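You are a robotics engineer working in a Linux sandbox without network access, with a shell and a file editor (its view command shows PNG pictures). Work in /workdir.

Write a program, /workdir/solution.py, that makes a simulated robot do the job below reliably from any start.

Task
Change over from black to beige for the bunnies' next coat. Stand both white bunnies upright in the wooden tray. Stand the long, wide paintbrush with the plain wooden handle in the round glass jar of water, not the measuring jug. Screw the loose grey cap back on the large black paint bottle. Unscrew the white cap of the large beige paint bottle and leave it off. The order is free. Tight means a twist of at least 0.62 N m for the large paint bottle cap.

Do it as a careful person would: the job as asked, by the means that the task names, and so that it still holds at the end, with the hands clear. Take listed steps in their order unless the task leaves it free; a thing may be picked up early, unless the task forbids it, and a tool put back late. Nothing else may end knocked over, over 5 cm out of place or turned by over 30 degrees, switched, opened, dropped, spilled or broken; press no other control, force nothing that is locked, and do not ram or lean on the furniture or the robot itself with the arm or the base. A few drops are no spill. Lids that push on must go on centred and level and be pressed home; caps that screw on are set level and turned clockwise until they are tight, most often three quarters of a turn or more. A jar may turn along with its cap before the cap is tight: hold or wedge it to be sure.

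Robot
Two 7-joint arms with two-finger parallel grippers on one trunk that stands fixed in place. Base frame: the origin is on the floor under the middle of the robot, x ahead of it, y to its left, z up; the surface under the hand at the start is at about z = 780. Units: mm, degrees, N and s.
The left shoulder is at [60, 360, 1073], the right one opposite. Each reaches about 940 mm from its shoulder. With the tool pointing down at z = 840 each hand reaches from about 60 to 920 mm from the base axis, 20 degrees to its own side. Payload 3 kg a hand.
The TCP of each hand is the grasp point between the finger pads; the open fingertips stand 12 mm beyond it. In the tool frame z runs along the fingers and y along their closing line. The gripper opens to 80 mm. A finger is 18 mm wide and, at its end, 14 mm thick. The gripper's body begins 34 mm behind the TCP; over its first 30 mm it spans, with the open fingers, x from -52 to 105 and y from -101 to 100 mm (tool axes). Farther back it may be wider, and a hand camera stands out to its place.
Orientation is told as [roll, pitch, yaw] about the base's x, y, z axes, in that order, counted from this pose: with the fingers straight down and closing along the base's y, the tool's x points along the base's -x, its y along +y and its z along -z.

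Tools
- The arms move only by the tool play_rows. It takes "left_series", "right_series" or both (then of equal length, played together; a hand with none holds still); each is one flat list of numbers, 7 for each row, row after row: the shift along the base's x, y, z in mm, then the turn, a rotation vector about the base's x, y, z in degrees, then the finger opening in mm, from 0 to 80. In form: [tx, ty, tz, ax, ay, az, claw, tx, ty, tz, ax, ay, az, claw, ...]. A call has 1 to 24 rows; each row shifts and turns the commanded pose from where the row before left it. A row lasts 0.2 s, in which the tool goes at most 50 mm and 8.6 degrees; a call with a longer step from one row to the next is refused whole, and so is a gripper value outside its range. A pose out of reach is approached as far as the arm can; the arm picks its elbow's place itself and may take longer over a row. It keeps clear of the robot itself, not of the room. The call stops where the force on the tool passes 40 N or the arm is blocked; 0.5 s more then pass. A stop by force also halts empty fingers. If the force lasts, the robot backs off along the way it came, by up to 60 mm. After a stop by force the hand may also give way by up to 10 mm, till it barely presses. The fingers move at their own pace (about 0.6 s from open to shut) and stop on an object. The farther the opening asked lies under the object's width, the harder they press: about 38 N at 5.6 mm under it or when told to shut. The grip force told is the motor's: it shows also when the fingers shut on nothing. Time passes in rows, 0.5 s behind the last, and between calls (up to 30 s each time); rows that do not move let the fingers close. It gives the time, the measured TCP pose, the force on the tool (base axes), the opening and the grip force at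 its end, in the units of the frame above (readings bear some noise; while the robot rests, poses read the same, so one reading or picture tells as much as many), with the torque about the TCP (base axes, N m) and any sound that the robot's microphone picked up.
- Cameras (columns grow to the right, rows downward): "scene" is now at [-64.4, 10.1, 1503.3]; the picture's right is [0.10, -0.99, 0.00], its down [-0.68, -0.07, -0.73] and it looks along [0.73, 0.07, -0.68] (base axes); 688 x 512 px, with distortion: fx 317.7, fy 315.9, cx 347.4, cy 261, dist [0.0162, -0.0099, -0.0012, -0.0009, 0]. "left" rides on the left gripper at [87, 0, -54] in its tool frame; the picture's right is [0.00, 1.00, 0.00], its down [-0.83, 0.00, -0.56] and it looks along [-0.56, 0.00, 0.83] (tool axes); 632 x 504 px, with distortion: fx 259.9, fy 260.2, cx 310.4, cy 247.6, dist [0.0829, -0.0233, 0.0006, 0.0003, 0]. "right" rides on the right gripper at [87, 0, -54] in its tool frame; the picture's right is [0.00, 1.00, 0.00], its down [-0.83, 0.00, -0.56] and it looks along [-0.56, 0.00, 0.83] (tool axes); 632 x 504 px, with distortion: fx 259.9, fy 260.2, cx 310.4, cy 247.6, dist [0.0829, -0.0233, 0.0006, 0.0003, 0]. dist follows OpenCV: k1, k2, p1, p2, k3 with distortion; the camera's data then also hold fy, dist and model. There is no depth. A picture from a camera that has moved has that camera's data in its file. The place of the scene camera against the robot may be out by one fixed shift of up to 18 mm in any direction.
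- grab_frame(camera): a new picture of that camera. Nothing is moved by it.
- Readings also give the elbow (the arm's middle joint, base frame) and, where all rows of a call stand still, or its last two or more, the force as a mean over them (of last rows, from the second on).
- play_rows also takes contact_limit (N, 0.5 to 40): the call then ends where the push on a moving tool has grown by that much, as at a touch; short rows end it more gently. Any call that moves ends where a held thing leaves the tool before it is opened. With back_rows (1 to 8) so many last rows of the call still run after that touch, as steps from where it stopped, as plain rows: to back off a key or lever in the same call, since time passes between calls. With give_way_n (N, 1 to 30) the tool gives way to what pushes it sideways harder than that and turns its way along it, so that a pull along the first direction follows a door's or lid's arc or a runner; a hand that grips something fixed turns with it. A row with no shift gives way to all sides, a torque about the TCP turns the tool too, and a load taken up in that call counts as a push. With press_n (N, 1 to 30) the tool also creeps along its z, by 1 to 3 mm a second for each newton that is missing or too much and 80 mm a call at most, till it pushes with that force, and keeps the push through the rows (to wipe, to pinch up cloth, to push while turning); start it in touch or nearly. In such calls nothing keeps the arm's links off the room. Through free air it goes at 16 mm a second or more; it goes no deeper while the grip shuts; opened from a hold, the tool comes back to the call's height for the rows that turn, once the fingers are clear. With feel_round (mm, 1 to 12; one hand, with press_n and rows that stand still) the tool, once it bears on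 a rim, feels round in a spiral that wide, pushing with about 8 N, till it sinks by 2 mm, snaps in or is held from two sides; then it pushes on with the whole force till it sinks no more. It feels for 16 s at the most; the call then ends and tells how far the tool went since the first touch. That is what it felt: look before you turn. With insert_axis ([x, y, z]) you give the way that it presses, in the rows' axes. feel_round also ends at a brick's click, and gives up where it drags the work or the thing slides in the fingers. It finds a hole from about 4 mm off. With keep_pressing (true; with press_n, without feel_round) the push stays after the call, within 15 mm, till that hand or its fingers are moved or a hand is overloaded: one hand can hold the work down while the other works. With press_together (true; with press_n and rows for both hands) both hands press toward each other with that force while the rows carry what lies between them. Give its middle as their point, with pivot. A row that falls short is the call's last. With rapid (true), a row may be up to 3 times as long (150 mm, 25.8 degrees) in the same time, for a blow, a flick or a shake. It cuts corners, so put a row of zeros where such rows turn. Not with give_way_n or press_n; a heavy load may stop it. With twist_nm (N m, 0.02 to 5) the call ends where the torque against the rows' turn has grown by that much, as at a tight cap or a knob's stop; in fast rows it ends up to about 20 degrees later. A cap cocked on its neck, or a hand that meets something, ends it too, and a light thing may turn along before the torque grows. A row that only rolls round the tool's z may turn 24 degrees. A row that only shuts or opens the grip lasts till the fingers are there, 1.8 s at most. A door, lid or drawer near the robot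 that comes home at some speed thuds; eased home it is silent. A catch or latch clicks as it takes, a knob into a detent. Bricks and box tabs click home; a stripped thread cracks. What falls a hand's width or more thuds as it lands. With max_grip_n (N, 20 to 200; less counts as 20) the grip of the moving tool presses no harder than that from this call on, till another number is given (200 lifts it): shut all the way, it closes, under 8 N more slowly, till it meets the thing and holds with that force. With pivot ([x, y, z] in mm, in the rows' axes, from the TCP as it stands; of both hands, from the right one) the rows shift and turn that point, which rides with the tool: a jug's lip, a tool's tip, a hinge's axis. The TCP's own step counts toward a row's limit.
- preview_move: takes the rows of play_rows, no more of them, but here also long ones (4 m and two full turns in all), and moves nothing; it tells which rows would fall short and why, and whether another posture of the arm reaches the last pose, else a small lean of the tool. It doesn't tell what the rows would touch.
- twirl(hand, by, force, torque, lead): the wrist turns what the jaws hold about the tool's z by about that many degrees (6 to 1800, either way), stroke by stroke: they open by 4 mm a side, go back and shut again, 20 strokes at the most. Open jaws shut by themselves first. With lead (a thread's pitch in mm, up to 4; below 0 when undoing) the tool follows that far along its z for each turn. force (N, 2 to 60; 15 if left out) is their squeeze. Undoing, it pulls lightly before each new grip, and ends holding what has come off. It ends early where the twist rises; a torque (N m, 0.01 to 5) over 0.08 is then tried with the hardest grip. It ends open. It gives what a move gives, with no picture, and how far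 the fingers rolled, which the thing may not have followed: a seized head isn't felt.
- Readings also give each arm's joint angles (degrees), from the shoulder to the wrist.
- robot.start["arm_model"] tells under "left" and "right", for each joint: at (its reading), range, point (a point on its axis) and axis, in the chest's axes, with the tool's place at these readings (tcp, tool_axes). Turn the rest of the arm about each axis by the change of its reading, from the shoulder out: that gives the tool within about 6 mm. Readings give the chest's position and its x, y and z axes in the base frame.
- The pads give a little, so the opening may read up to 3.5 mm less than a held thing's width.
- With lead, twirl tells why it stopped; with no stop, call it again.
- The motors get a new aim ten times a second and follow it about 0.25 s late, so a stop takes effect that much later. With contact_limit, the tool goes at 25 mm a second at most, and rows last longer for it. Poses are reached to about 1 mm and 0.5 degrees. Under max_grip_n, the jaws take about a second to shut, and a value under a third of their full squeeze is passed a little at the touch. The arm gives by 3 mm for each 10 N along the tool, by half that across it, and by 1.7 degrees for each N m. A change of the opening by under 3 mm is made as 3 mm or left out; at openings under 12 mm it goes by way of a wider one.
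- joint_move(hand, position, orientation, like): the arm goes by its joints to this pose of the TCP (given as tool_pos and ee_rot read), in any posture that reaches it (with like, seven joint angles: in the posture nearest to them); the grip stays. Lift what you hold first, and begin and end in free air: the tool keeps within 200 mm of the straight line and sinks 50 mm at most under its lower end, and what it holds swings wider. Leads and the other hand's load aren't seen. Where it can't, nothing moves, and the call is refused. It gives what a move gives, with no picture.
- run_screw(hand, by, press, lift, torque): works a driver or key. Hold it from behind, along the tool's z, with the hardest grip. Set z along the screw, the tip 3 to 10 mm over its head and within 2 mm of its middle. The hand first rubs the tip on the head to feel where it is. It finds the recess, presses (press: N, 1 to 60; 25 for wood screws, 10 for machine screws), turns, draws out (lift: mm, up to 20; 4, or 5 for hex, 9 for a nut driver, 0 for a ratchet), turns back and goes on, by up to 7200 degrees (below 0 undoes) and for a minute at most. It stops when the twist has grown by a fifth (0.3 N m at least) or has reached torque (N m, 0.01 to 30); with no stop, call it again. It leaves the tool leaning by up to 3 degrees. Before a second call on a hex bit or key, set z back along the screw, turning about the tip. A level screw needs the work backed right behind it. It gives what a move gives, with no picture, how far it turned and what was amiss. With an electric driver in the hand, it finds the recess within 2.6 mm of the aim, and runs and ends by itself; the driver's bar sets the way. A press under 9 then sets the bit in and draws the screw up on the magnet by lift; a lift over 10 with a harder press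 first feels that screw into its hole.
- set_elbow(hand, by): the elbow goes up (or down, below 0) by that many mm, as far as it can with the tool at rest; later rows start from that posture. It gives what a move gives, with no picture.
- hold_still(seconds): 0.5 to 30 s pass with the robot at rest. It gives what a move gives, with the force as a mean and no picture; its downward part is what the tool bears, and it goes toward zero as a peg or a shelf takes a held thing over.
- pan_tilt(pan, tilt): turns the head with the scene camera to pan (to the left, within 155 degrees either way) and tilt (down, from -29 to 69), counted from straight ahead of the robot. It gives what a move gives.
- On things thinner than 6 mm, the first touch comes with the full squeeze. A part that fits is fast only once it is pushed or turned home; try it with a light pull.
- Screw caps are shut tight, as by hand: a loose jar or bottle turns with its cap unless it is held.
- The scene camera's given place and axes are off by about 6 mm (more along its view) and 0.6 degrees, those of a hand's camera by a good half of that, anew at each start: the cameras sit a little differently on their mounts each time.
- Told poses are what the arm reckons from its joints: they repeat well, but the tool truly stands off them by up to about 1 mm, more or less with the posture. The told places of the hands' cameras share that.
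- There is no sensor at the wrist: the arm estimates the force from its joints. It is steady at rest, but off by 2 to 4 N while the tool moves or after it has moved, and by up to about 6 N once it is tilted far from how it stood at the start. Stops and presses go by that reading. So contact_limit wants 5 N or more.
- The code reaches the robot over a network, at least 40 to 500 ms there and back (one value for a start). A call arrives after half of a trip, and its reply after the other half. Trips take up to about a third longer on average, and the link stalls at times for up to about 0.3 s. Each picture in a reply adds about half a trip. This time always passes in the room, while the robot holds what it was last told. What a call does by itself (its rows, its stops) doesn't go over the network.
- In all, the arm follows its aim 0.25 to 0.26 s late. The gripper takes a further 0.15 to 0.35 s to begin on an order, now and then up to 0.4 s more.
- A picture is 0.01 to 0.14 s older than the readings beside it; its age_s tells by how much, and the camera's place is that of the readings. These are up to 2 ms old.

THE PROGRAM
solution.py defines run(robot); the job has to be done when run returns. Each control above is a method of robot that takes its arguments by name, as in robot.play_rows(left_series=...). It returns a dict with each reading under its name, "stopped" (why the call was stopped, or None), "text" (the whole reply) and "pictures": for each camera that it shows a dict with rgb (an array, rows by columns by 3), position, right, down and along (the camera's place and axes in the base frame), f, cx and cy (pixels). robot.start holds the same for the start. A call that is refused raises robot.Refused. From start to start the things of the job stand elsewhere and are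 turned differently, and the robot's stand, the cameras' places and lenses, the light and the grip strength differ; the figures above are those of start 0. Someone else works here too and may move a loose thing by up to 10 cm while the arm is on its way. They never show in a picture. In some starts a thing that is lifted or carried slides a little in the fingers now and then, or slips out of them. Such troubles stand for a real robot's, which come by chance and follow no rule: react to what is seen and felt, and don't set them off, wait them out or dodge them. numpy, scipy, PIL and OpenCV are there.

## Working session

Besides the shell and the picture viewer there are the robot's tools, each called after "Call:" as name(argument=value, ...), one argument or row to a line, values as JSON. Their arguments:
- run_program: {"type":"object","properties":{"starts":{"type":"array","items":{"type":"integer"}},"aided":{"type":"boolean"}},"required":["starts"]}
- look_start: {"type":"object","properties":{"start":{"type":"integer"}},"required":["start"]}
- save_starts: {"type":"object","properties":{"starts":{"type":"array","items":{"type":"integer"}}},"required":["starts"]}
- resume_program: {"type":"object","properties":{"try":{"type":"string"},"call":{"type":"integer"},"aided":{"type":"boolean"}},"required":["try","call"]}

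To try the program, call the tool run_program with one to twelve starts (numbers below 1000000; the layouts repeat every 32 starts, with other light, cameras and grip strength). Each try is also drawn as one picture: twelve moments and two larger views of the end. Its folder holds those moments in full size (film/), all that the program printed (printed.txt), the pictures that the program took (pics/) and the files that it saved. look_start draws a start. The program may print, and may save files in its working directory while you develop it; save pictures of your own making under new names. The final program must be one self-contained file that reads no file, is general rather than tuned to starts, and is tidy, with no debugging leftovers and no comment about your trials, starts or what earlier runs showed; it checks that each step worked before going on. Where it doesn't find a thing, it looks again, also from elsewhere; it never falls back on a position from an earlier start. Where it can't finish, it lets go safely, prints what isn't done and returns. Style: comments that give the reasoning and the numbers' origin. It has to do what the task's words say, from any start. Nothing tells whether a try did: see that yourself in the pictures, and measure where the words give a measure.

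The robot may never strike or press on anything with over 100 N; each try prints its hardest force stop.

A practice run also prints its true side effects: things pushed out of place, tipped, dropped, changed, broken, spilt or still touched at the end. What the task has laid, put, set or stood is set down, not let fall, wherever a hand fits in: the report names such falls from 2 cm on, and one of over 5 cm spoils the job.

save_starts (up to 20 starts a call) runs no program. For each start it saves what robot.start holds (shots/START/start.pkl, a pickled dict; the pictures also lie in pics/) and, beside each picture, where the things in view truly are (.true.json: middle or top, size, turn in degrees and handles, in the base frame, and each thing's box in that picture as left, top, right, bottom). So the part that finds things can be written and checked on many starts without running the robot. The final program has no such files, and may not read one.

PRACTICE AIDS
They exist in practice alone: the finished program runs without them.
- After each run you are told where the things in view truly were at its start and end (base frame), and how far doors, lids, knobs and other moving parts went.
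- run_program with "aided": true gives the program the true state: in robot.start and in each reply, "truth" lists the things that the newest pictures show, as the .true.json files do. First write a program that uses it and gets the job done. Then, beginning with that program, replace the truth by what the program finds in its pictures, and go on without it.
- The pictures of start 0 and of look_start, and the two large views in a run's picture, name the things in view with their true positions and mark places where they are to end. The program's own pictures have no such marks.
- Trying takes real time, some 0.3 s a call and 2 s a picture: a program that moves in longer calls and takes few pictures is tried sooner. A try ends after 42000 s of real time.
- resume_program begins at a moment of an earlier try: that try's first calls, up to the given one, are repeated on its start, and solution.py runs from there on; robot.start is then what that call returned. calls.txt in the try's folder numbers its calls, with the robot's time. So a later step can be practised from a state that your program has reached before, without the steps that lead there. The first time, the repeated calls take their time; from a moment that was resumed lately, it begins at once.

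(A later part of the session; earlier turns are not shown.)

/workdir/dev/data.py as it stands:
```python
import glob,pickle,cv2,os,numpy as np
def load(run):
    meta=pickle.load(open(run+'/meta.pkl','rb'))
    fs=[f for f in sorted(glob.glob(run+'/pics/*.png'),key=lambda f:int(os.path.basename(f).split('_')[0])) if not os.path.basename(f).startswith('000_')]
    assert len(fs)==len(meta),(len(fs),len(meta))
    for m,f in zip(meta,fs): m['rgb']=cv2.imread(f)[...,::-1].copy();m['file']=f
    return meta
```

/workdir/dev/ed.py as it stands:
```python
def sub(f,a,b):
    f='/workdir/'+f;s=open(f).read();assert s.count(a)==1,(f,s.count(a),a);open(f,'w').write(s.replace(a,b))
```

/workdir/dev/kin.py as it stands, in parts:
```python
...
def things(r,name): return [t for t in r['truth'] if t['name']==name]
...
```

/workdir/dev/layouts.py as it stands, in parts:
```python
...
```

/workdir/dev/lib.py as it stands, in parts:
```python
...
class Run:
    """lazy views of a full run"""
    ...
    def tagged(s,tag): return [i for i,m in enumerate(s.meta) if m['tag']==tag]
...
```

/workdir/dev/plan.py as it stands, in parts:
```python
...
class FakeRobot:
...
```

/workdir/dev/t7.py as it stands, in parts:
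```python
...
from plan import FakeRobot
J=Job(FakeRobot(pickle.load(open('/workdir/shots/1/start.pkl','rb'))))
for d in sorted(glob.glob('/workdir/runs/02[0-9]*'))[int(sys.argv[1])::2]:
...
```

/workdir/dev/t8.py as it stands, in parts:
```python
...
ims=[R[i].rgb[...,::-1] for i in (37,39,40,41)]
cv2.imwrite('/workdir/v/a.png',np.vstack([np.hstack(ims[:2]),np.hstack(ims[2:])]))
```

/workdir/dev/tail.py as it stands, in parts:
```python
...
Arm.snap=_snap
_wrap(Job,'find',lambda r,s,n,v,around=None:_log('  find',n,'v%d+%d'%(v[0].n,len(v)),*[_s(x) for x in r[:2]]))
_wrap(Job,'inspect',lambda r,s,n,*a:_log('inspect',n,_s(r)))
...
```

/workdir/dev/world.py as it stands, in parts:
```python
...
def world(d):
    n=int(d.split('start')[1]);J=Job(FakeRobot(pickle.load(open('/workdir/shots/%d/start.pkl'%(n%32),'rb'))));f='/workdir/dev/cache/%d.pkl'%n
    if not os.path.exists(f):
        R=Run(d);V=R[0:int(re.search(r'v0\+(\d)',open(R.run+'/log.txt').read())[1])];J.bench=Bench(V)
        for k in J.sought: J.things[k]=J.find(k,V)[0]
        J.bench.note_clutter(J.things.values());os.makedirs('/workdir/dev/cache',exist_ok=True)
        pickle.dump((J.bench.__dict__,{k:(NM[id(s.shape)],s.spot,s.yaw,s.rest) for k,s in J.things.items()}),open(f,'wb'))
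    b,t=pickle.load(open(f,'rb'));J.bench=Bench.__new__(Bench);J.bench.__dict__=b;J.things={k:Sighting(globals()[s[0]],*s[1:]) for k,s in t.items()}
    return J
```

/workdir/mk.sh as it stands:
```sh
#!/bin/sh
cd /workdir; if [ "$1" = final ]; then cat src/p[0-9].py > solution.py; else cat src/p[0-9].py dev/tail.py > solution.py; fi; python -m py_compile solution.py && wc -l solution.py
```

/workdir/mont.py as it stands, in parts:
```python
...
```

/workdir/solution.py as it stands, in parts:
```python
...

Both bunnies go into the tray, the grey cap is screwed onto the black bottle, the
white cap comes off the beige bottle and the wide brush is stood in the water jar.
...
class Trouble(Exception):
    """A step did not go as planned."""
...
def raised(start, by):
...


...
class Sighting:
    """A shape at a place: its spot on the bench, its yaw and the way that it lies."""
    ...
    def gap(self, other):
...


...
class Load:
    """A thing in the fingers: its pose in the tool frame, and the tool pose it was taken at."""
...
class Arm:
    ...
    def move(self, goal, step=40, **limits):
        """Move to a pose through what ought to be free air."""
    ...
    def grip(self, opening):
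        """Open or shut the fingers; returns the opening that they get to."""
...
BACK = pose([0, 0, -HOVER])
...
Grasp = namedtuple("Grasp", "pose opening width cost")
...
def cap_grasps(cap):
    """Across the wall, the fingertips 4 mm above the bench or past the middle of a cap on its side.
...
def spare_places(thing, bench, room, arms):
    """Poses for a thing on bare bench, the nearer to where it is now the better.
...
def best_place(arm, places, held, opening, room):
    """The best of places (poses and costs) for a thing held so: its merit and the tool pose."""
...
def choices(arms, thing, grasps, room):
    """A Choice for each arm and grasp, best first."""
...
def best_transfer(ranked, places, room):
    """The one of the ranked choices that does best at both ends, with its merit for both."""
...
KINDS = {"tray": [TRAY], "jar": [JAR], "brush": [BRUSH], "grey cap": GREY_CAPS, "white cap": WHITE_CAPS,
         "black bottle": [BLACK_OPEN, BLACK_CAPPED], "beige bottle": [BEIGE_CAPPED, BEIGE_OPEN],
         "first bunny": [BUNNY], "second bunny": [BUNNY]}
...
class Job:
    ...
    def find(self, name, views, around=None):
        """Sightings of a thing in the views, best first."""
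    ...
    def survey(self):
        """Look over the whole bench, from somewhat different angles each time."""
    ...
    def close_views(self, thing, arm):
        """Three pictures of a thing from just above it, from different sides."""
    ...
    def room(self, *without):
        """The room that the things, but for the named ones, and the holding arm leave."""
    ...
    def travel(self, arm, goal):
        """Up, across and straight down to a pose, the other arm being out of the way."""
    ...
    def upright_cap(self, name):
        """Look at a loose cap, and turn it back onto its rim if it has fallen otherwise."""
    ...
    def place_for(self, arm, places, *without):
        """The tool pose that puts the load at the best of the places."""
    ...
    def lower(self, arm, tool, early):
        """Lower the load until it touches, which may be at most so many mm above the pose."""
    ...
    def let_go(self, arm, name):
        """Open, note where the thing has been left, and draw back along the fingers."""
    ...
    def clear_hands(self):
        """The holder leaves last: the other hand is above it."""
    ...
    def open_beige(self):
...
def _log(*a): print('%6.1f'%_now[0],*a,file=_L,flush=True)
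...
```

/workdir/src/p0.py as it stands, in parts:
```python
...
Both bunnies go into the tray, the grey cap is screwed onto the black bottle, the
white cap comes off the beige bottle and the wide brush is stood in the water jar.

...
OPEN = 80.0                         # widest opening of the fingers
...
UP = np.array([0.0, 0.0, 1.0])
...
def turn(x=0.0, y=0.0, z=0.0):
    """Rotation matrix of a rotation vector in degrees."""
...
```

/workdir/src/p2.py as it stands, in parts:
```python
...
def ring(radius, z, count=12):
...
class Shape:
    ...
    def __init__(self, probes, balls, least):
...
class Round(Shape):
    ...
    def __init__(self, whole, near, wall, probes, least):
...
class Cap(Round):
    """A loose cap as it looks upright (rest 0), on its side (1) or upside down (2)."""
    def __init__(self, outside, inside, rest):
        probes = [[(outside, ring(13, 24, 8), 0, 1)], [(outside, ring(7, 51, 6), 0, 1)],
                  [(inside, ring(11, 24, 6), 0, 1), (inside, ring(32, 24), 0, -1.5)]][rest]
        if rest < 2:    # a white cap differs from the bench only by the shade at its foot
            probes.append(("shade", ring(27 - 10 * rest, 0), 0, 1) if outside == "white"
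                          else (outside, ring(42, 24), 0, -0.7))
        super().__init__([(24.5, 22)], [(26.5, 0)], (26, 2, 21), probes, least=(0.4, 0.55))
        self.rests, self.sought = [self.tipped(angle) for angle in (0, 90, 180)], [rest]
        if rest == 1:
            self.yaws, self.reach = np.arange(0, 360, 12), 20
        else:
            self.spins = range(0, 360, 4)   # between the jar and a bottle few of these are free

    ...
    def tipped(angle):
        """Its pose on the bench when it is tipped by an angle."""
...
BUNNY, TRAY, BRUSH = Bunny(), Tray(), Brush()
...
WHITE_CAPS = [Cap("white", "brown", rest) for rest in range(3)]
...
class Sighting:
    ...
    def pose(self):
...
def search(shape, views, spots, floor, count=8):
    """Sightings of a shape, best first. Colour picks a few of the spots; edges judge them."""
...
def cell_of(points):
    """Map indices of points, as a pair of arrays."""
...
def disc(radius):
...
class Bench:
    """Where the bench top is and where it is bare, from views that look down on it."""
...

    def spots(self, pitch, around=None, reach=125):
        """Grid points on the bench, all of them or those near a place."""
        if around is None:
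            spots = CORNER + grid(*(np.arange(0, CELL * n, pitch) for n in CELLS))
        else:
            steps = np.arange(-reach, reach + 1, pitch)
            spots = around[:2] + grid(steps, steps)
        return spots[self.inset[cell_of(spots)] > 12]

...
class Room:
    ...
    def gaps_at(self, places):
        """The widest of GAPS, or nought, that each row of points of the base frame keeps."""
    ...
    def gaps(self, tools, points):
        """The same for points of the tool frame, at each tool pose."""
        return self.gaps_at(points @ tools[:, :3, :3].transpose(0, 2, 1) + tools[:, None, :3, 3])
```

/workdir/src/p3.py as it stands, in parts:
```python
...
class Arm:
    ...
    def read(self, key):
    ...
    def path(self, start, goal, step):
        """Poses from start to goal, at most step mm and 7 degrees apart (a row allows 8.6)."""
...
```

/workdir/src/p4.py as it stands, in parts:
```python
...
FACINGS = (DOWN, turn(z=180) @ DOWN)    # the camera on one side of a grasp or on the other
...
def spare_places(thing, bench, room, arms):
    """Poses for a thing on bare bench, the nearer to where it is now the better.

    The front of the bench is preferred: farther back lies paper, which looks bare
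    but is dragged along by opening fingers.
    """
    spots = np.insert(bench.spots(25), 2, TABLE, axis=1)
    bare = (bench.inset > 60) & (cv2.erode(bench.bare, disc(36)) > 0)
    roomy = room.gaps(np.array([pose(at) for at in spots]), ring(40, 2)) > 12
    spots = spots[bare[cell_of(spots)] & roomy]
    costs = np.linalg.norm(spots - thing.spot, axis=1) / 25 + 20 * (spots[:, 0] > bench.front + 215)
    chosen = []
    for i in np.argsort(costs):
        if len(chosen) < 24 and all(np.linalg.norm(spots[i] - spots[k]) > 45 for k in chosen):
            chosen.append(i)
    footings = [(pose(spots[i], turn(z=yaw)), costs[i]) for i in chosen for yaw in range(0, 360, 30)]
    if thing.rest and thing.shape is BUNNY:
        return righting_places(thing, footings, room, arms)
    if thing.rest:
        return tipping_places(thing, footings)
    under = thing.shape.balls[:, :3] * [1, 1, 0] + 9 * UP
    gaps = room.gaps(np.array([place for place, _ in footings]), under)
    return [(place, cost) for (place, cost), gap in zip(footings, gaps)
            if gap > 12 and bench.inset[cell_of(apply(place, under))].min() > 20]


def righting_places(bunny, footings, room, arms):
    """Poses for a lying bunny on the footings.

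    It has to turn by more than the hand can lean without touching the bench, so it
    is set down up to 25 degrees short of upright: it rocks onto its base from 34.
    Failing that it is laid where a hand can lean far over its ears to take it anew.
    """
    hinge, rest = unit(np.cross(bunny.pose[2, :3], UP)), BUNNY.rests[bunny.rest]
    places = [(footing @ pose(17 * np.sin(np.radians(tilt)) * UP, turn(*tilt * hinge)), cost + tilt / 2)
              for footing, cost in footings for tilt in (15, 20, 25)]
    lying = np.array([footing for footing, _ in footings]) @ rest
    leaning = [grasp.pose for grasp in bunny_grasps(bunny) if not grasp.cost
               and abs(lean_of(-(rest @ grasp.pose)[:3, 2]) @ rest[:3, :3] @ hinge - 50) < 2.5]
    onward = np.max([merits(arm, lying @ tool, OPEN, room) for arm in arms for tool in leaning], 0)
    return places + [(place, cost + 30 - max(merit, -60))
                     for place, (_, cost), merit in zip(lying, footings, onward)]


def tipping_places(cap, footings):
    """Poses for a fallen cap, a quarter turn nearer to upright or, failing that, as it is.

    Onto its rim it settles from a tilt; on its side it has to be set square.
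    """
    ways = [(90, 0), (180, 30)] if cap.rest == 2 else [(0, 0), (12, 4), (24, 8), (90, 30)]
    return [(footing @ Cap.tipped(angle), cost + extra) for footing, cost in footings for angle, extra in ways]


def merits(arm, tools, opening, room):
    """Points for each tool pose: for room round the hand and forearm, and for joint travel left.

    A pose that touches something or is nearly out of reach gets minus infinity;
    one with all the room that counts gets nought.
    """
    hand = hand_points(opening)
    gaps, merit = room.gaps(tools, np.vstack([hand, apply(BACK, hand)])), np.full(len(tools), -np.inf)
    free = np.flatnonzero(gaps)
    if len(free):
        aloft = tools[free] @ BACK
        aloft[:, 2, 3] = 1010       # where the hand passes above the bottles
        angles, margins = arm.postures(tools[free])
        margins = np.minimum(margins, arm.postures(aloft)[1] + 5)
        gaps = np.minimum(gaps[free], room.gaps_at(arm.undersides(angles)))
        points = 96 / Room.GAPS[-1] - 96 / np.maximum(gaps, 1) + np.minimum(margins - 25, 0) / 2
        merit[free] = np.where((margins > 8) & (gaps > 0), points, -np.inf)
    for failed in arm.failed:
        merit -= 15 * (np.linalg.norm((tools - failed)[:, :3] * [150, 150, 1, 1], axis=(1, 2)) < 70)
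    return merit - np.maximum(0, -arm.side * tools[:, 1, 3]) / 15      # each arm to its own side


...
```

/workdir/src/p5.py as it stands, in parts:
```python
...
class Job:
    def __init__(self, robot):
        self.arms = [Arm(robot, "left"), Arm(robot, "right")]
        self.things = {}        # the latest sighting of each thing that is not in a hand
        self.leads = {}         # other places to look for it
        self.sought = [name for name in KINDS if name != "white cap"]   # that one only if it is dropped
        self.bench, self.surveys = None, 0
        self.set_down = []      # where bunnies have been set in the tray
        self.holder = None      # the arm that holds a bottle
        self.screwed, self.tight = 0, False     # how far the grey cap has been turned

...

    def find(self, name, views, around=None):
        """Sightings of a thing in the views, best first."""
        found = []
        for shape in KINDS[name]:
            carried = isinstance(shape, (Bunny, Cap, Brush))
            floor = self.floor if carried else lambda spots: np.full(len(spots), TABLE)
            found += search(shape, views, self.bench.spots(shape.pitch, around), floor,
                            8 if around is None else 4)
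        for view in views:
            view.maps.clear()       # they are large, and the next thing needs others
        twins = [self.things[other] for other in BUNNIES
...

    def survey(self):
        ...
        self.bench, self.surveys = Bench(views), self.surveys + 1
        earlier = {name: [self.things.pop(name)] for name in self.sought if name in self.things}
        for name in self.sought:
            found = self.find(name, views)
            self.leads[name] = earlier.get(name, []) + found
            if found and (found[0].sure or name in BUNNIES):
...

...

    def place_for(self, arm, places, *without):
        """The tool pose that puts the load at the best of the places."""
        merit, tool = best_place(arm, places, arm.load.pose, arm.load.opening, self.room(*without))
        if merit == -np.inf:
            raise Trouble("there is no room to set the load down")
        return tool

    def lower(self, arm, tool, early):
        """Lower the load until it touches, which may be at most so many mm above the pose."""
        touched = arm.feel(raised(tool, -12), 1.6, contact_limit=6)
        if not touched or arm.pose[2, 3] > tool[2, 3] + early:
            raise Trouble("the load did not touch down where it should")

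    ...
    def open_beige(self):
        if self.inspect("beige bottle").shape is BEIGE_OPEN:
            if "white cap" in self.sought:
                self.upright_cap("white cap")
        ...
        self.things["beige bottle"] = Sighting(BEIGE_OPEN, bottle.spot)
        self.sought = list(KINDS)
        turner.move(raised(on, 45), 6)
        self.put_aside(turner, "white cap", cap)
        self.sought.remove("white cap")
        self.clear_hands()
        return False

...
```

```bash
cd /workdir/dev && cat > /tmp/e.py <<'E'
import sys;sys.path.insert(0,'/workdir/dev')
from ed import sub
sub('src/p2.py',"[(inside, ring(11, 24, 6), 0, 1), (inside, ring(32, 24), 0, -1.5)]][rest]","[(inside, ring(11, 24, 6), 0, 0.4), (inside, ring(32, 24), 0, -1),\n                   (outside, ring(23, 24), 0, 0.7)]][rest]")
sub('src/p2.py',"""        return self.gaps_at(points @ tools[:, :3, :3].transpose(0, 2, 1) + tools[:, None, :3, 3])""",
"""        return np.concatenate([self.gaps_at(points @ some[:, :3, :3].transpose(0, 2, 1) + some[:, None, :3, 3])
                               for some in np.array_split(tools, 1 + len(tools) // 400)])""")
sub('src/p4.py',"""    onward = np.max([merits(arm, lying @ tool, OPEN, room) for arm in arms for tool in leaning], 0)
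    return places + [(place, cost + 30 - max(merit, -60))
                     for place, (_, cost), merit in zip(lying, footings, onward)]
""","""    return places + halfway_places(footings, rest, leaning, room, arms)
""")
sub('src/p4.py',"""    lying = np.array([footing for footing, _ in footings]) @ rest
""","")
sub('src/p4.py','''def righting_places(''','''def halfway_places(footings, rest, onward, room, arms):
    """Poses for a thing still lying, the better the more room they leave for an onward grasp."""
    lying = np.array([footing for footing, _ in footings]) @ rest
    best = np.max([merits(arm, lying @ tool, OPEN, room) for arm in arms for tool in onward], 0)
    return [(place, cost + 30 - max(merit, -60)) for place, (_, cost), merit in zip(lying, footings, best)]


def righting_places(''')
s=open('/workdir/src/p4.py').read()
a=s.index('def tipping_places');b=s.index('def merits')
s=s[:a]+'''def tipping_places(cap, footings, room, arms):
    """Poses for a fallen cap. From upside down it goes onto its side, from there onto its rim.

    Onto its rim it settles from a tilt; on its side it has to be set square.
    """
    side = Cap.tipped(90)
    leaning = [np.linalg.inv(side) @ pose(30 * UP, turn(y=48) @ facing) for facing in FACINGS]
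    places = [(footing @ Cap.tipped(tilt), cost + tilt / 3)
              for footing, cost in footings for tilt in (0, 12, 24) if cap.rest == 1]
    return places + halfway_places(footings, side, leaning, room, arms)


'''+s[b:]
s=s.replace("""    if thing.rest and thing.shape is BUNNY:
        return righting_places(thing, footings, room, arms)
    if thing.rest:
        return tipping_places(thing, footings)
""","""    if thing.rest:
        return (righting_places if thing.shape is BUNNY else tipping_places)(thing, footings, room, arms)
""")
open('/workdir/src/p4.py','w').write(s)
E
python /tmp/e.py; python t10.py; grep -n "white cap\|lowered\|held" ../runs/024_start93/log.txt | cut -c1-150; head -3 ../runs/024_start93/calls.txt
```

```text
2
   (552, -294)
   0
   right m-30 from [ 552. -294.  800.   15.   52.   -0.  -16.] to [ 546. -307.  806.   31.  -18.    0.   60.] tilt 90 r1 (7+1s)
   right m-4 from [ 550. -300.  810.  -42.   24.    0.   60.] to [ 548. -304.  798.   26.  -15.    0.   60.] tilt 12 r0 (0+3s)
1
   (552, -294)
   30
   right m-4 from [ 552. -294.  810.  -24.   42.    0.   30.] to [ 548. -304.  798.   26.  -15.    0.   60.] tilt 12 r0 (0+3s)
1
   (552, -294)
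   120
   right m-4 from [ 552. -294.  810.  -42.  -24.    0.  120.] to [ 548. -304.  798.   26.  -15.    0.   60.] tilt 12 r0 (0+6s)
1
   (500, -200)
   200
   right m-9 from [ 500. -200.  808.    4.  -11.    0.   20.] to [ 476. -201.  802.   47.   27.   -0.  -60.] tilt 24 r0 (0+8s)
2
   (600, -180)
   0
   right m-34 from [ 600. -180.  798.   29.    7.   -0.  104.] to [ 570. -272.  806.  -30.  -52.    0.  150.] tilt 90 r1 (6+1s)
   right m-4 from [ 575. -275.  810.   24.   42.   -0.  -30.] to [ 573. -279.  798.   26.  -15.    0.   60.] tilt 12 r0 (0+6s)
1
   (600, -180)
   290
   right m-8 from [ 600. -180.  810.   45.   16.   -0.  -70.] to [ 525. -129.  798.   30.   -0.    0.   90.] tilt 12 r0 (0+4s)
208.328
47: 133.6 lowered 0.6 -0.6 -0.2
64: 194.2 lowered 0.5 0.0 -0.6
83: 261.9 held BLACK_OPEN(578 -99 780 y0 r0 c0.74 e1.29) err 0.5 -1.0 75.0 q 17 43 14 100 81 60 -138 ik 10 44 23 100 76 55 -137
96: 300.6 lowered 0.5 -0.0 12.8
98: 306.0    stop right 578.5 -99.4 926.1 -0.4 0.4 0.0 75.2 | stopped in row 5 (right hand): it sank and bears again, or is held from two sides; the c
141: 447.3 held BEIGE_CAPPED(308 -95 780 y0 r0 c0.67 e0.82) err 0.0 0.0 -75.0 q 34 6 -15 160 89 71 -165 ik 32 6 -13 160 89 71 -165
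179: 558.8 lowered -0.1 0.1 -0.8
1 1.6 s play_rows
2 3.3 s play_rows
3 4.9 s play_rows
```

```bash
cd /workdir && cat > dev/inject_cap.py <<'E'

_MAXT,_MAXS=8,2500
def _run(robot):
    job=Job(robot);job.survey()
    def tip(name,angle):
        th=job.things[name];room=job.room(name)
        up=Sighting(KINDS[name][0],th.spot)
        places=[(f@Cap.tipped(angle),c) for f,c in spare_places(up,job.bench,room,job.arms)]
        b=best_transfer(choices(job.arms,th,cap_grasps(th),room),places,room);arm=b.arm
        arm.grip(72);job.travel(arm,b.tool@BACK);arm.move(b.tool,5,contact_limit=8);w=arm.grip(0);job.things.pop(name)
        arm.load=Load(th.shape,b.tool@np.linalg.inv(b.grasp.pose),arm.pose,w,72);arm.move(raised(arm.pose,25),6)
        tool=job.place_for(arm,places);job.travel(arm,raised(tool,32));job.lower(arm,tool,30);job.let_go(arm,name)
        t=job.things[name];job.things[name]=Sighting(KINDS[name][t.rest],t.spot,t.yaw,t.rest)
    def look(name):
        t=job.things[name];arm=min(job.arms,key=lambda a:np.linalg.norm(a.shoulder-t.spot))
        f=job.find(name,job.close_views(t,arm),t.spot);_log('LOOK',name,t.rest,*map(_s,f[:3]))
        job.survey()
        job.things[name]=f[0] if f and f[0].rest==t.rest and f[0].gap(t)<40 else t
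    job.open_beige()
    for name in('white cap','grey cap'):
        try:
            job.leads.setdefault(name,[])
            if name=='white cap': look(name)
            tip(name,90);look(name);tip(name,180);look(name)
            job.upright_cap(name)
        except Trouble as e:
            print(name,e);job.survey()
    job.clear_hands()
E
./mk.sh && cat dev/inject_cap.py >> solution.py
```

```text
1712 solution.py
```

Call:
run_program(
  starts=[93,96,75],
  aided=true,
)

```text
start 93: the program crashed; ended at 292 s after 140 calls; force stops 0; side effects: none; picture: runs/025_start93/film.png
truly, at the start (base frame, mm): bunny figurine middle [728.0, 118.0, 810.0], turned -11.0 degrees; wooden tray top [341.0, 165.0, 785.0], turned -107.0 degrees; bunny figurine middle [558.0, 208.0, 810.0], turned 172.0 degrees; wide flat paintbrush middle [535.0, -306.0, 785.0], turned 82.0 degrees; rinse jar middle [279.0, -541.0, 828.0], turned 70.0 degrees; large paint bottle middle [577.0, -98.0, 851.0], turned -112.0 degrees; large paint bottle middle [309.0, -95.0, 851.0], turned 95.0 degrees; paint cup middle [625.0, -320.0, 798.0], turned -90.0 degrees; fine paintbrush middle [753.0, -579.0, 862.0], turned 153.0 degrees; banding wheel plate middle [600.0, 445.0, 820.0], turned to 0.0 degrees (shut 0.0, open 360.0); paint cup middle [645.0, -245.0, 798.0], turned -90.0 degrees; craft dryer middle [630.0, 644.0, 809.0], turned -135.0 degrees; small paint bottle cap middle [810.0, -365.0, 865.0], turned -76.0 degrees; small paint bottle cap middle [818.0, -433.0, 865.0], turned -91.0 degrees; medium flat paintbrush middle [789.0, -566.0, 875.0], turned 23.0 degrees; wooden stir stick middle [725.0, -400.0, 781.0], turned -86.0 degrees
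truly, at the end (base frame, mm): bunny figurine middle [728.0, 118.0, 810.0], turned -11.0 degrees; wooden tray top [341.0, 165.0, 785.0], turned -107.0 degrees; bunny figurine middle [558.0, 208.0, 810.0], turned 172.0 degrees; wide flat paintbrush middle [535.0, -306.0, 785.0], turned 82.0 degrees; rinse jar middle [279.0, -541.0, 828.0], turned 70.0 degrees; large paint bottle middle [577.0, -98.0, 851.0], turned -112.0 degrees; large paint bottle middle [308.0, -92.0, 851.0], turned 106.0 degrees; banding wheel plate middle [600.0, 445.0, 820.0], turned to 0.0 degrees (shut 0.0, open 360.0); banding wheel middle [600.0, 445.0, 797.0], turned -90.0 degrees; cleaning rag middle [583.0, -637.0, 781.0], its own corners [[491.0, -558.0, 781.0], [503.0, -725.0, 781.0], [670.0, -714.0, 783.0], [658.0, -547.0, 781.0]], 100% lying open; craft dryer middle [630.0, 644.0, 809.0], turned -135.0 degrees; craft dryer switch middle [670.0, 661.0, 829.0], slid to 0.0 (shut 0.0, open 12.0); paint cup middle [625.0, -320.0, 798.0], turned -90.0 degrees; fine paintbrush middle [753.0, -579.0, 862.0], turned 153.0 degrees; large paint bottle cap middle [420.0, -200.0, 792.0], turned -90.0 degrees; small flat paintbrush middle [772.0, -599.0, 866.0], turned -98.0 degrees
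truly, parts that move: banding wheel plate turns from 0 (shut) to 360 (open) degrees: 0 at the start, 0 to 0 on the way, 0 at the end; craft dryer switch slides from 0 (shut) to 12 (open) mm: 0 at the start, 0 to 0 on the way, 0 at the end
time 292 cpu 59 pictures 25
Traceback (most recent call last):
  File "solution.py", line 1710, in run
    try: _run(robot)
         ~~~~^^^^^^^
  File "solution.py", line 1736, in _run
    tip(name,90);look(name);tip(name,180);look(name)
    ~~~^^^^^^^^^
  File "solution.py", line 1722, in tip
    arm.grip(72);job.travel(arm,b.tool@BACK);arm.move(b.tool,5,contact_limit=8);w=arm.grip(0);job.things.pop(name)
    ^^^^^^^^
AttributeError: 'NoneType' object has no attribute 'grip'

start 96: the program crashed; ended at 341 s after 133 calls; force stops 0; side effects: none; picture: runs/025_start96/film.png
truly, at the start (base frame, mm): bunny figurine middle [591.0, 127.0, 810.0], turned 90.0 degrees; wooden tray top [360.0, 300.0, 785.0], turned -90.0 degrees; bunny figurine middle [650.0, 68.0, 810.0], turned 91.0 degrees; wide flat paintbrush middle [535.0, -306.0, 785.0], turned 82.0 degrees; rinse jar middle [400.0, -360.0, 828.0], turned -90.0 degrees; large paint bottle middle [577.0, -98.0, 851.0], turned -113.0 degrees; large paint bottle middle [380.0, -10.0, 851.0], turned -90.0 degrees; large paint bottle cap middle [380.0, -10.0, 919.0], turned -90.0 degrees; paint cup middle [625.0, -320.0, 798.0], turned -90.0 degrees; large paint bottle cap middle [420.0, -200.0, 792.0], turned -90.0 degrees; lower palette sheet middle [627.0, 90.0, 780.0], its own corners [[505.0, 226.0, 783.0], [518.0, -39.0, 781.0], [742.0, -41.0, 780.0], [735.0, 239.0, 786.0]], 100% lying open; paint cup middle [645.0, -245.0, 798.0], turned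 -90.0 degrees; upper palette sheet middle [631.0, 83.0, 781.0], its own corners [[504.0, 220.0, 783.0], [535.0, -64.0, 786.0], [749.0, -54.0, 785.0], [734.0, 238.0, 787.0]], 100% lying open; small paint bottle cap middle [810.0, -365.0, 865.0], turned -76.0 degrees
truly, at the end (base frame, mm): bunny figurine middle [591.0, 127.0, 810.0], turned 90.0 degrees; wooden tray top [360.0, 300.0, 785.0], turned -90.0 degrees; bunny figurine middle [650.0, 68.0, 810.0], turned 91.0 degrees; wide flat paintbrush middle [535.0, -306.0, 785.0], turned 82.0 degrees; rinse jar middle [400.0, -360.0, 828.0], turned -90.0 degrees; large paint bottle middle [577.0, -98.0, 851.0], turned -113.0 degrees; large paint bottle middle [380.0, -10.0, 851.0], turned -90.0 degrees; banding wheel plate middle [600.0, 445.0, 820.0], turned to 0.0 degrees (shut 0.0, open 360.0); banding wheel middle [600.0, 445.0, 797.0], turned -90.0 degrees; wooden tray middle [360.0, 300.0, 791.0], turned -90.0 degrees; cleaning rag middle [583.0, -637.0, 781.0], its own corners [[491.0, -558.0, 781.0], [503.0, -725.0, 781.0], [670.0, -714.0, 783.0], [658.0, -548.0, 781.0]], 100% lying open; craft dryer middle [630.0, 644.0, 809.0], turned -135.0 degrees; paint cup middle [625.0, -320.0, 798.0], turned -90.0 degrees; fine paintbrush middle [753.0, -579.0, 862.0], turned 153.0 degrees; large paint bottle cap middle [420.0, -200.0, 792.0], turned -90.0 degrees; small flat paintbrush middle [772.0, -599.0, 866.0], turned -98.0 degrees
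truly, parts that move: banding wheel plate turns from 0 (shut) to 360 (open) degrees: 0 at the start, 0 to 0 on the way, 0 at the end; craft dryer switch slides from 0 (shut) to 12 (open) mm: 0 at the start, 0 to 0 on the way, 0 at the end
time 340 cpu 58 pictures 25
Traceback (most recent call last):
  File "solution.py", line 1710, in run
    try: _run(robot)
         ~~~~^^^^^^^
  File "solution.py", line 1736, in _run
    tip(name,90);look(name);tip(name,180);look(name)
    ~~~^^^^^^^^^
  File "solution.py", line 1722, in tip
    arm.grip(72);job.travel(arm,b.tool@BACK);arm.move(b.tool,5,contact_limit=8);w=arm.grip(0);job.things.pop(name)
    ^^^^^^^^
AttributeError: 'NoneType' object has no attribute 'grip'

start 75: the program crashed; ended at 523 s after 220 calls; force stops 0; side effects: beige paint/cap tipped; picture: runs/025_start75/film.png
truly, at the start (base frame, mm): bunny figurine middle [840.0, 209.0, 810.0], turned 27.0 degrees; wooden tray top [497.0, 571.0, 785.0], turned 62.0 degrees; bunny figurine middle [736.0, 132.0, 810.0], turned -7.0 degrees; wide flat paintbrush middle [685.0, -206.0, 785.0], turned 82.0 degrees; rinse jar middle [566.0, -193.0, 828.0], turned -97.0 degrees; large paint bottle middle [727.0, 2.0, 851.0], turned -113.0 degrees; large paint bottle middle [513.0, -27.0, 851.0], turned 28.0 degrees; large paint bottle cap middle [513.0, -27.0, 919.0], turned 28.0 degrees; large paint bottle cap middle [570.0, -100.0, 792.0], turned -90.0 degrees
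truly, at the end (base frame, mm): bunny figurine middle [840.0, 209.0, 810.0], turned 27.0 degrees; wooden tray top [497.0, 571.0, 785.0], turned 62.0 degrees; bunny figurine middle [736.0, 132.0, 810.0], turned -7.0 degrees; wide flat paintbrush middle [685.0, -206.0, 785.0], turned 82.0 degrees; rinse jar middle [566.0, -193.0, 828.0], turned -97.0 degrees; large paint bottle middle [727.0, 2.0, 851.0], turned -113.0 degrees; large paint bottle middle [512.0, -28.0, 851.0], turned 31.0 degrees; wooden tray middle [497.0, 571.0, 791.0], turned 62.0 degrees; large paint bottle cap middle [450.0, -300.0, 806.0], turned -150.0 degrees; banding wheel plate middle [750.0, 545.0, 820.0], turned to 0.0 degrees (shut 0.0, open 360.0); cleaning rag middle [733.0, -537.0, 781.0], its own corners [[641.0, -458.0, 781.0], [653.0, -625.0, 781.0], [820.0, -614.0, 783.0], [808.0, -448.0, 781.0]], 100% lying open; banding wheel middle [750.0, 545.0, 797.0], turned -90.0 degrees
truly, parts that move: banding wheel plate turns from 0 (shut) to 360 (open) degrees: 0 at the start, 0 to 0 on the way, 0 at the end
white cap there is no room to set the load down
time 523 cpu 101 pictures 44
Traceback (most recent call last):
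  File "solution.py", line 1710, in run
    try: _run(robot)
         ~~~~^^^^^^^
  File "solution.py", line 1736, in _run
    tip(name,90);look(name);tip(name,180);look(name)
    ~~~^^^^^^^^^
  File "solution.py", line 1722, in tip
    arm.grip(72);job.travel(arm,b.tool@BACK);arm.move(b.tool,5,contact_limit=8);w=arm.grip(0);job.things.pop(name)
    ^^^^^^^^
AttributeError: 'NoneType' object has no attribute 'grip'
```

```bash
cd /workdir && grep -hE "LOOK|find white|TROUBLE|lowered|grasp|TRUE large paint bottle cap" runs/025_*/log.txt | grep -v " 919 \| 92[0-9] " | cut -c1-260; for s in 93 96 75; do grep -n grab runs/025_start$s/calls.txt | sed -n '15,16p'; done
```

```text
   0.0       TRUE large paint bottle cap 570 -100 792 yaw -90.0 tilt 0
 194.8       TRUE large paint bottle cap 513 -28 936 yaw 174.0 tilt 0
 197.1       TRUE large paint bottle cap 513 -28 967 yaw 174.0 tilt 0
 198.8       TRUE large paint bottle cap 514 -28 995 yaw 174.0 tilt 0
 204.2       TRUE large paint bottle cap 450 -199 996 yaw 24.0 tilt 0
 212.2       TRUE large paint bottle cap 450 -199 824 yaw 23.0 tilt 0
 217.4       TRUE large paint bottle cap 450 -199 792 yaw 23.0 tilt 0
 217.4 lowered 0.0 -0.0 -0.2
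 257.1   find white cap v14+3 WHITE_CAP(450 -199 780 y0 r0 c1.29 e0.98) err -0.2 0.2 WHITE_CAP(549 -51 780 y298 r1 c1.40 e0.60) err 29.4 -12.7
 257.1 LOOK white cap 0 WHITE_CAP(450 -199 780 y0 r0 c1.29 e0.98) err -0.2 0.2 WHITE_CAP(549 -51 780 y298 r1 c1.40 e0.60) err 29.4 -12.7 WHITE_CAP(575 -145 780 y85 r1 c1.30 e0.30) err 4.3 -56.7
 301.1 grasp -24 ('right', '0 0 18', 'cost 15')
 346.5       TRUE large paint bottle cap 450 -199 817 yaw 23.0 tilt 0
 348.3       TRUE large paint bottle cap 450 -200 872 yaw 23.0 tilt 0
 353.2       TRUE large paint bottle cap 450 -300 878 yaw -151.0 tilt 90
 358.4       TRUE large paint bottle cap 451 -300 838 yaw -151.0 tilt 90
 363.6       TRUE large paint bottle cap 450 -300 806 yaw -150.0 tilt 90
 363.6 lowered -0.0 0.2 -0.6
 379.7   find white cap v25+3 WHITE_CAP(448 -301 780 y300 r1 c1.24 e0.78) err -5.7 10.5 WHITE_CAP(383 -300 780 y-1 r1 c0.97 e0.60) err -77.4 1.6
 379.7 LOOK white cap 1 WHITE_CAP(448 -301 780 y300 r1 c1.24 e0.78) err -5.7 10.5 WHITE_CAP(383 -300 780 y-1 r1 c0.97 e0.60) err -77.4 1.6 WHITE_CAP(450 -305 780 y0 r0 c1.14 e0.38) err 1.6 -4.4
 421.2 grasp -14 ('right', '-5 0 8', 'cost 4')
 467.5       TRUE large paint bottle cap 449 -301 831 yaw -150.0 tilt 90
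 467.5 TROUBLE there is no room to set the load down
 523.0 grasp -inf None
   3.3       TRUE large paint bottle cap 420 -200 792 yaw -90.0 tilt 0
 188.9       TRUE large paint bottle cap 306 -94 936 yaw -117.0 tilt 0
 191.1       TRUE large paint bottle cap 306 -93 967 yaw -117.0 tilt 0
 192.6       TRUE large paint bottle cap 306 -93 996 yaw -117.0 tilt 0
 195.3       TRUE large paint bottle cap 425 -23 997 yaw -177.0 tilt 0
 205.9       TRUE large paint bottle cap 425 -23 824 yaw -177.0 tilt 0
 211.1       TRUE large paint bottle cap 426 -23 792 yaw -177.0 tilt 0
 211.1 lowered 0.9 -0.4 -0.4
 250.9   find white cap v14+3 WHITE_CAP(425 -24 780 y0 r0 c1.33 e0.90) err 0.3 -0.6 WHITE_CAP(408 -30 780 y26 r1 c1.30 e0.30) err -28.0 -11.9
 250.9 LOOK white cap 0 WHITE_CAP(425 -24 780 y0 r0 c1.33 e0.90) err 0.3 -0.6 WHITE_CAP(408 -30 780 y26 r1 c1.30 e0.30) err -28.0 -11.9 WHITE_CAP(296 -17 780 y0 r0 c1.35 e0.21) err -9.9 76.4
 291.7 grasp -inf None
   0.0       TRUE large paint bottle cap 420 -200 792 yaw -90.0 tilt 0
 220.7       TRUE large paint bottle cap 378 -10 936 yaw 56.0 tilt 0
 223.3       TRUE large paint bottle cap 378 -10 967 yaw 57.0 tilt 0
 225.3       TRUE large paint bottle cap 378 -10 996 yaw 57.0 tilt 0
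 228.5       TRUE large paint bottle cap 424 77 996 yaw -4.0 tilt 0
 236.7       TRUE large paint bottle cap 424 77 825 yaw -4.0 tilt 0
 242.2       TRUE large paint bottle cap 424 77 792 yaw -4.0 tilt 0
 242.2 lowered 0.5 -0.2 -0.4
 284.5   find white cap v14+3 WHITE_CAP(426 76 780 y0 r0 c1.40 e0.83) err 1.8 -1.2 WHITE_CAP(427 81 780 y116 r1 c1.36 e0.35) err 7.8 -7.0
 284.5 LOOK white cap 0 WHITE_CAP(426 76 780 y0 r0 c1.40 e0.83) err 1.8 -1.2 WHITE_CAP(427 81 780 y116 r1 c1.36 e0.35) err 7.8 -7.0 WHITE_CAP(278 71 780 y38 r1 c1.55 e0.15) err -109.1 73.6
 340.4 grasp -inf None
111:111 245.5 s grab_frame
113:113 248.2 s grab_frame
102:102 277.5 s grab_frame
104:104 281.3 s grab_frame
106:106 251.3 s grab_frame
108:108 254.3 s grab_frame
```

```bash
cd /workdir/dev && cat > t11.py <<'E'
from lib import *
from plan import FakeRobot
J=Job(FakeRobot(pickle.load(open('/workdir/shots/1/start.pkl','rb'))))
ims=[]
for run in sys.argv[1:]:
    R=Run(run);ids=R.tagged('survey')[::8];B0=Bench(R[0:8])
    for a in ids[1:]:
        V=R[a:a+8];B=J.bench=Bench(V)
        fresh=cv2.erode(np.uint8(B0.bare>B.bare),disc(9))
        ims.append(np.dstack([B0.bare*255,B.bare*255,fresh*255]))
        sp=B.spots(5);sp=sp[fresh[cell_of(sp)]>0]
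        f=sorted([x for sh in WHITE_CAPS for x in search(sh,V,sp,J.floor)],key=lambda s:-s.score)
        print(run,a,len(sp),*map(S,f[:4]),'\n     all:',*map(S,J.find('white cap',V)[:4]))
cv2.imwrite('/workdir/v/a.png',np.vstack([np.hstack(ims[:2]),np.hstack(ims[2:4])]))
E
python t11.py 025_start93 025_start96 025_start75
```

```text
025_start93 17 769 (424.8 -23.8 y0 r0 c1.33 e1.01) (998.2 486.2 y0 r0 c1.20 e0.73) (426.8 -22.2 y278 r1 c1.07 e0.41) (904.8 511.0 y0 r0 c1.11 e0.26) 
     all: (424.8 -23.8 y0 r0 c1.33 e1.01) (833.5 481.0 y298 r1 c1.73 e0.32) (817.5 509.5 y125 r1 c1.58 e0.30) (729.8 859.0 y204 r1 c1.55 e0.27)
025_start96 17 877 (1003.2 490.5 y0 r0 c1.15 e0.73) (426.5 75.2 y0 r0 c1.06 e0.57) (421.8 79.5 y239 r1 c1.16 e0.40) (629.2 897.8 y0 r0 c1.05 e0.27) 
     all: (828.2 479.2 y256 r1 c1.70 e0.43) (260.8 228.5 y182 r1 c1.42 e0.39) (262.2 172.0 y188 r1 c1.42 e0.35) (734.8 871.5 y216 r1 c1.49 e0.25)
025_start75 17 1128 (787.8 492.2 y126 r1 c1.27 e0.55) (748.5 507.0 y0 r0 c1.08 e0.36) (739.0 535.2 y256 r1 c1.18 e0.18) (824.0 536.2 y0 r0 c1.06 e0.26) 
     all: (450.0 -198.2 y0 r0 c1.31 e1.02) (378.0 563.8 y-4 r1 c1.25 e0.72) (1003.8 553.8 y132 r1 c1.50 e0.35) (787.8 492.2 y126 r1 c1.27 e0.55)
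025_start75 28 79 (448.0 -300.0 y302 r1 c1.21 e0.76) (449.8 -304.5 y0 r0 c0.83 e0.44) (970.2 287.0 y0 r0 c0.83 e0.18) (442.2 -294.8 y0 r2 c0.57 e0.36) 
     all: (448.0 -300.0 y302 r1 c1.21 e0.76) (683.5 568.2 y336 r1 c1.25 e0.41) (720.0 603.0 y286 r1 c1.32 e0.31) (788.0 494.5 y121 r1 c1.30 e0.28)
025_start75 36 27 (450.2 -298.8 y300 r1 c1.14 e0.74) (451.0 -303.0 y0 r0 c0.92 e0.44) (445.8 -299.0 y0 r2 c0.53 e0.36) 
     all: (982.5 584.8 y128 r1 c1.62 e0.68) (948.0 593.5 y136 r1 c1.49 e0.25) (1000.2 618.2 y0 r0 c1.48 e0.24) (698.5 582.2 y320 r1 c1.29 e0.37)
```

```bash
cd /workdir/dev && cat > t11.py <<'E'
from lib import *
from plan import FakeRobot
J=Job(FakeRobot(pickle.load(open('/workdir/shots/1/start.pkl','rb'))))
for run in sys.argv[1:]:
    R=Run(run);ids=R.tagged('survey')[::8]
    for a in ids[1:]:
        V=R[a:a+8];B=J.bench=Bench(V);b=J.find('beige bottle',V)[0]
        sp=B.spots(5,b.spot,350);sp=sp[B.inset[cell_of(sp)]>25]
        f=sorted([x for sh in WHITE_CAPS for x in search(sh,V,sp,J.floor)],key=lambda s:-s.edges-0.3*s.colour)
        print(run,a,len(sp),*map(S,f[:4]))
E
python t11.py 025_start93 025_start96 025_start75
```

```text
025_start93 17 11703 (424.8 -23.8 y0 r0 c1.33 e1.01) (400.5 81.2 y346 r1 c0.91 e0.72) (344.8 -108.8 y0 r1 c1.04 e0.63) (267.5 228.2 y163 r1 c1.14 e0.38)
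025_start96 17 13757 (349.0 20.8 y167 r1 c1.13 e0.71) (260.8 228.5 y182 r1 c1.42 e0.39) (260.8 341.2 y184 r1 c1.34 e0.41) (260.8 309.0 y180 r1 c1.38 e0.37)
025_start75 17 13113 (450.0 -198.2 y0 r0 c1.31 e1.02) (378.0 70.2 y-1 r1 c1.10 e0.68) (506.2 13.5 y126 r1 c1.27 e0.32) (441.2 -181.8 y299 r1 c1.23 e0.32)
025_start75 28 13113 (448.0 -300.0 y302 r1 c1.21 e0.76) (465.2 -16.2 y205 r1 c1.13 e0.36) (827.5 212.8 y133 r1 c0.85 e0.32) (667.8 292.8 y192 r1 c1.00 e0.26)
025_start75 36 13113 (450.2 -298.8 y300 r1 c1.14 e0.74) (381.5 89.8 y0 r1 c1.10 e0.68) (464.5 -16.5 y207 r1 c1.07 e0.44) (448.0 15.8 y207 r1 c1.10 e0.35)
```

```bash
cd /workdir && cat > /tmp/e.py <<'E'
import sys;sys.path.insert(0,'/workdir/dev')
from ed import sub
s=open('/workdir/src/p2.py').read()
a=s.index('        probes = [[(outside');b=s.index('        self.rests, self.sought = [self.tipped')
s=s[:a]+'''        top = ring(7, 51, 6) if rest else ring(13, 24, 8)
        if rest == 2:
            probes = [(inside, ring(11, 24, 6), 0, 0.4), (inside, ring(32, 24), 0, -1),
                      (outside, ring(23, 24), 0, 0.7 if outside == "grey" else 0.15)]
        elif outside == "grey":
            probes = [(outside, top, 0, 1), (outside, ring(42, 24), 0, -0.7)]
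        else:       # white differs from the bench only by the shade at its foot, so edges count more
            probes = [(outside, top, 0, 0.3), ("shade", ring(27 - 10 * rest, 0), 0, 0.3)]
        super().__init__([(24.5, 22)], [(26.5, 0)], (26, 2, 21), probes,
                         least=(0.4, 0.55) if outside == "grey" else (0.25, 0.66))
'''+s[b:]
open('/workdir/src/p2.py','w').write(s)
sub('src/p5.py','def find(self, name, views, around=None):','def find(self, name, views, around=None, reach=125):')
sub('src/p5.py','''            found += search(shape, views, self.bench.spots(shape.pitch, around), floor,
                            8 if around is None else 4)''','''            spots = self.bench.spots(shape.pitch, around, reach)
            found += search(shape, views, spots, floor, 8 if around is None or reach > 125 else 4)''')
sub('src/p2.py','def spots(self, pitch, around=None, reach=125):','def spots(self, pitch, around=None, reach=0):')
sub('src/p5.py','''            found = self.find(name, views)
''','''            # White things are many, so a dropped white cap is sought only round where it fell.
            found = self.find(name, views, self.cap_fell if name == "white cap" else None, 350)
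''')
sub('src/p5.py','''        self.sought = [name for name in KINDS if name != "white cap"]   # that one only if it is dropped
''','''        self.cap_fell = None    # the spot near which the white cap was lost, if it was
''')
sub('src/p5.py','''        earlier = {name: [self.things.pop(name)] for name in self.sought if name in self.things}
        for name in self.sought:''','''        sought = [name for name in KINDS if name != "white cap" or self.cap_fell is not None]
        earlier = {name: [self.things.pop(name)] for name in sought if name in self.things}
        for name in sought:''')
sub('src/p5.py','''            if "white cap" in self.sought:''','''            if self.cap_fell is not None:''')
sub('src/p5.py','''        self.sought = list(KINDS)
''','''        self.cap_fell = bottle.spot     # until it has been set down
''')
sub('src/p5.py','''        self.sought.remove("white cap")
''','''        self.cap_fell = None
''')
sub('src/p5.py','''        """The tool pose that puts the load at the best of the places."""
        merit, tool = best_place(arm, places, arm.load.pose, arm.load.opening, self.room(*without))
        if merit == -np.inf:
            raise Trouble("there is no room to set the load down")
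        return tool
''','''        """The tool pose that puts the load at the best of the places.

        The hold is never quite the planned one, so 2 mm of height are granted if need be.
        """
        for slack in (0, 2):
            merit, tool = best_place(arm, [(raised(place, slack), cost) for place, cost in places],
                                     arm.load.pose, arm.load.opening, self.room())
            if merit > -np.inf:
                return raised(tool, -slack)
        raise Trouble("there is no room to set the load down")
''')
sub('src/p5.py','def place_for(self, arm, places, *without):','def place_for(self, arm, places):')
sub('dev/tail.py','around=None:_log','*a:_log')
sub('dev/world.py','for k in J.sought:','for k in [k for k in KINDS if k!="white cap"]:')
sub('dev/inject_cap.py','cap_grasps(th),room)','cap_grasps(th) if th.rest else [Grasp(pose([0,0,16+abs(l)/15],turn(y=l)@f),72,51,0) for f in FACINGS for l in(-54,-48,48,54)],room)')
sub('dev/inject_cap.py','''    job.open_beige()
''','''    job.open_beige();job.cap_fell=job.things['beige bottle'].spot
''')
E
python /tmp/e.py; grep -n "place_for" src/p5.py; ./mk.sh && cat dev/inject_cap.py >> solution.py
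```

```text
222:    def place_for(self, arm, places):
253:        tool = self.place_for(arm, spare_places(thing, self.bench, self.room(), self.arms))
309:                tool = self.place_for(arm, places())
468:            tool = self.place_for(arm, jar_places(self.things["jar"]))
1722 solution.py
```

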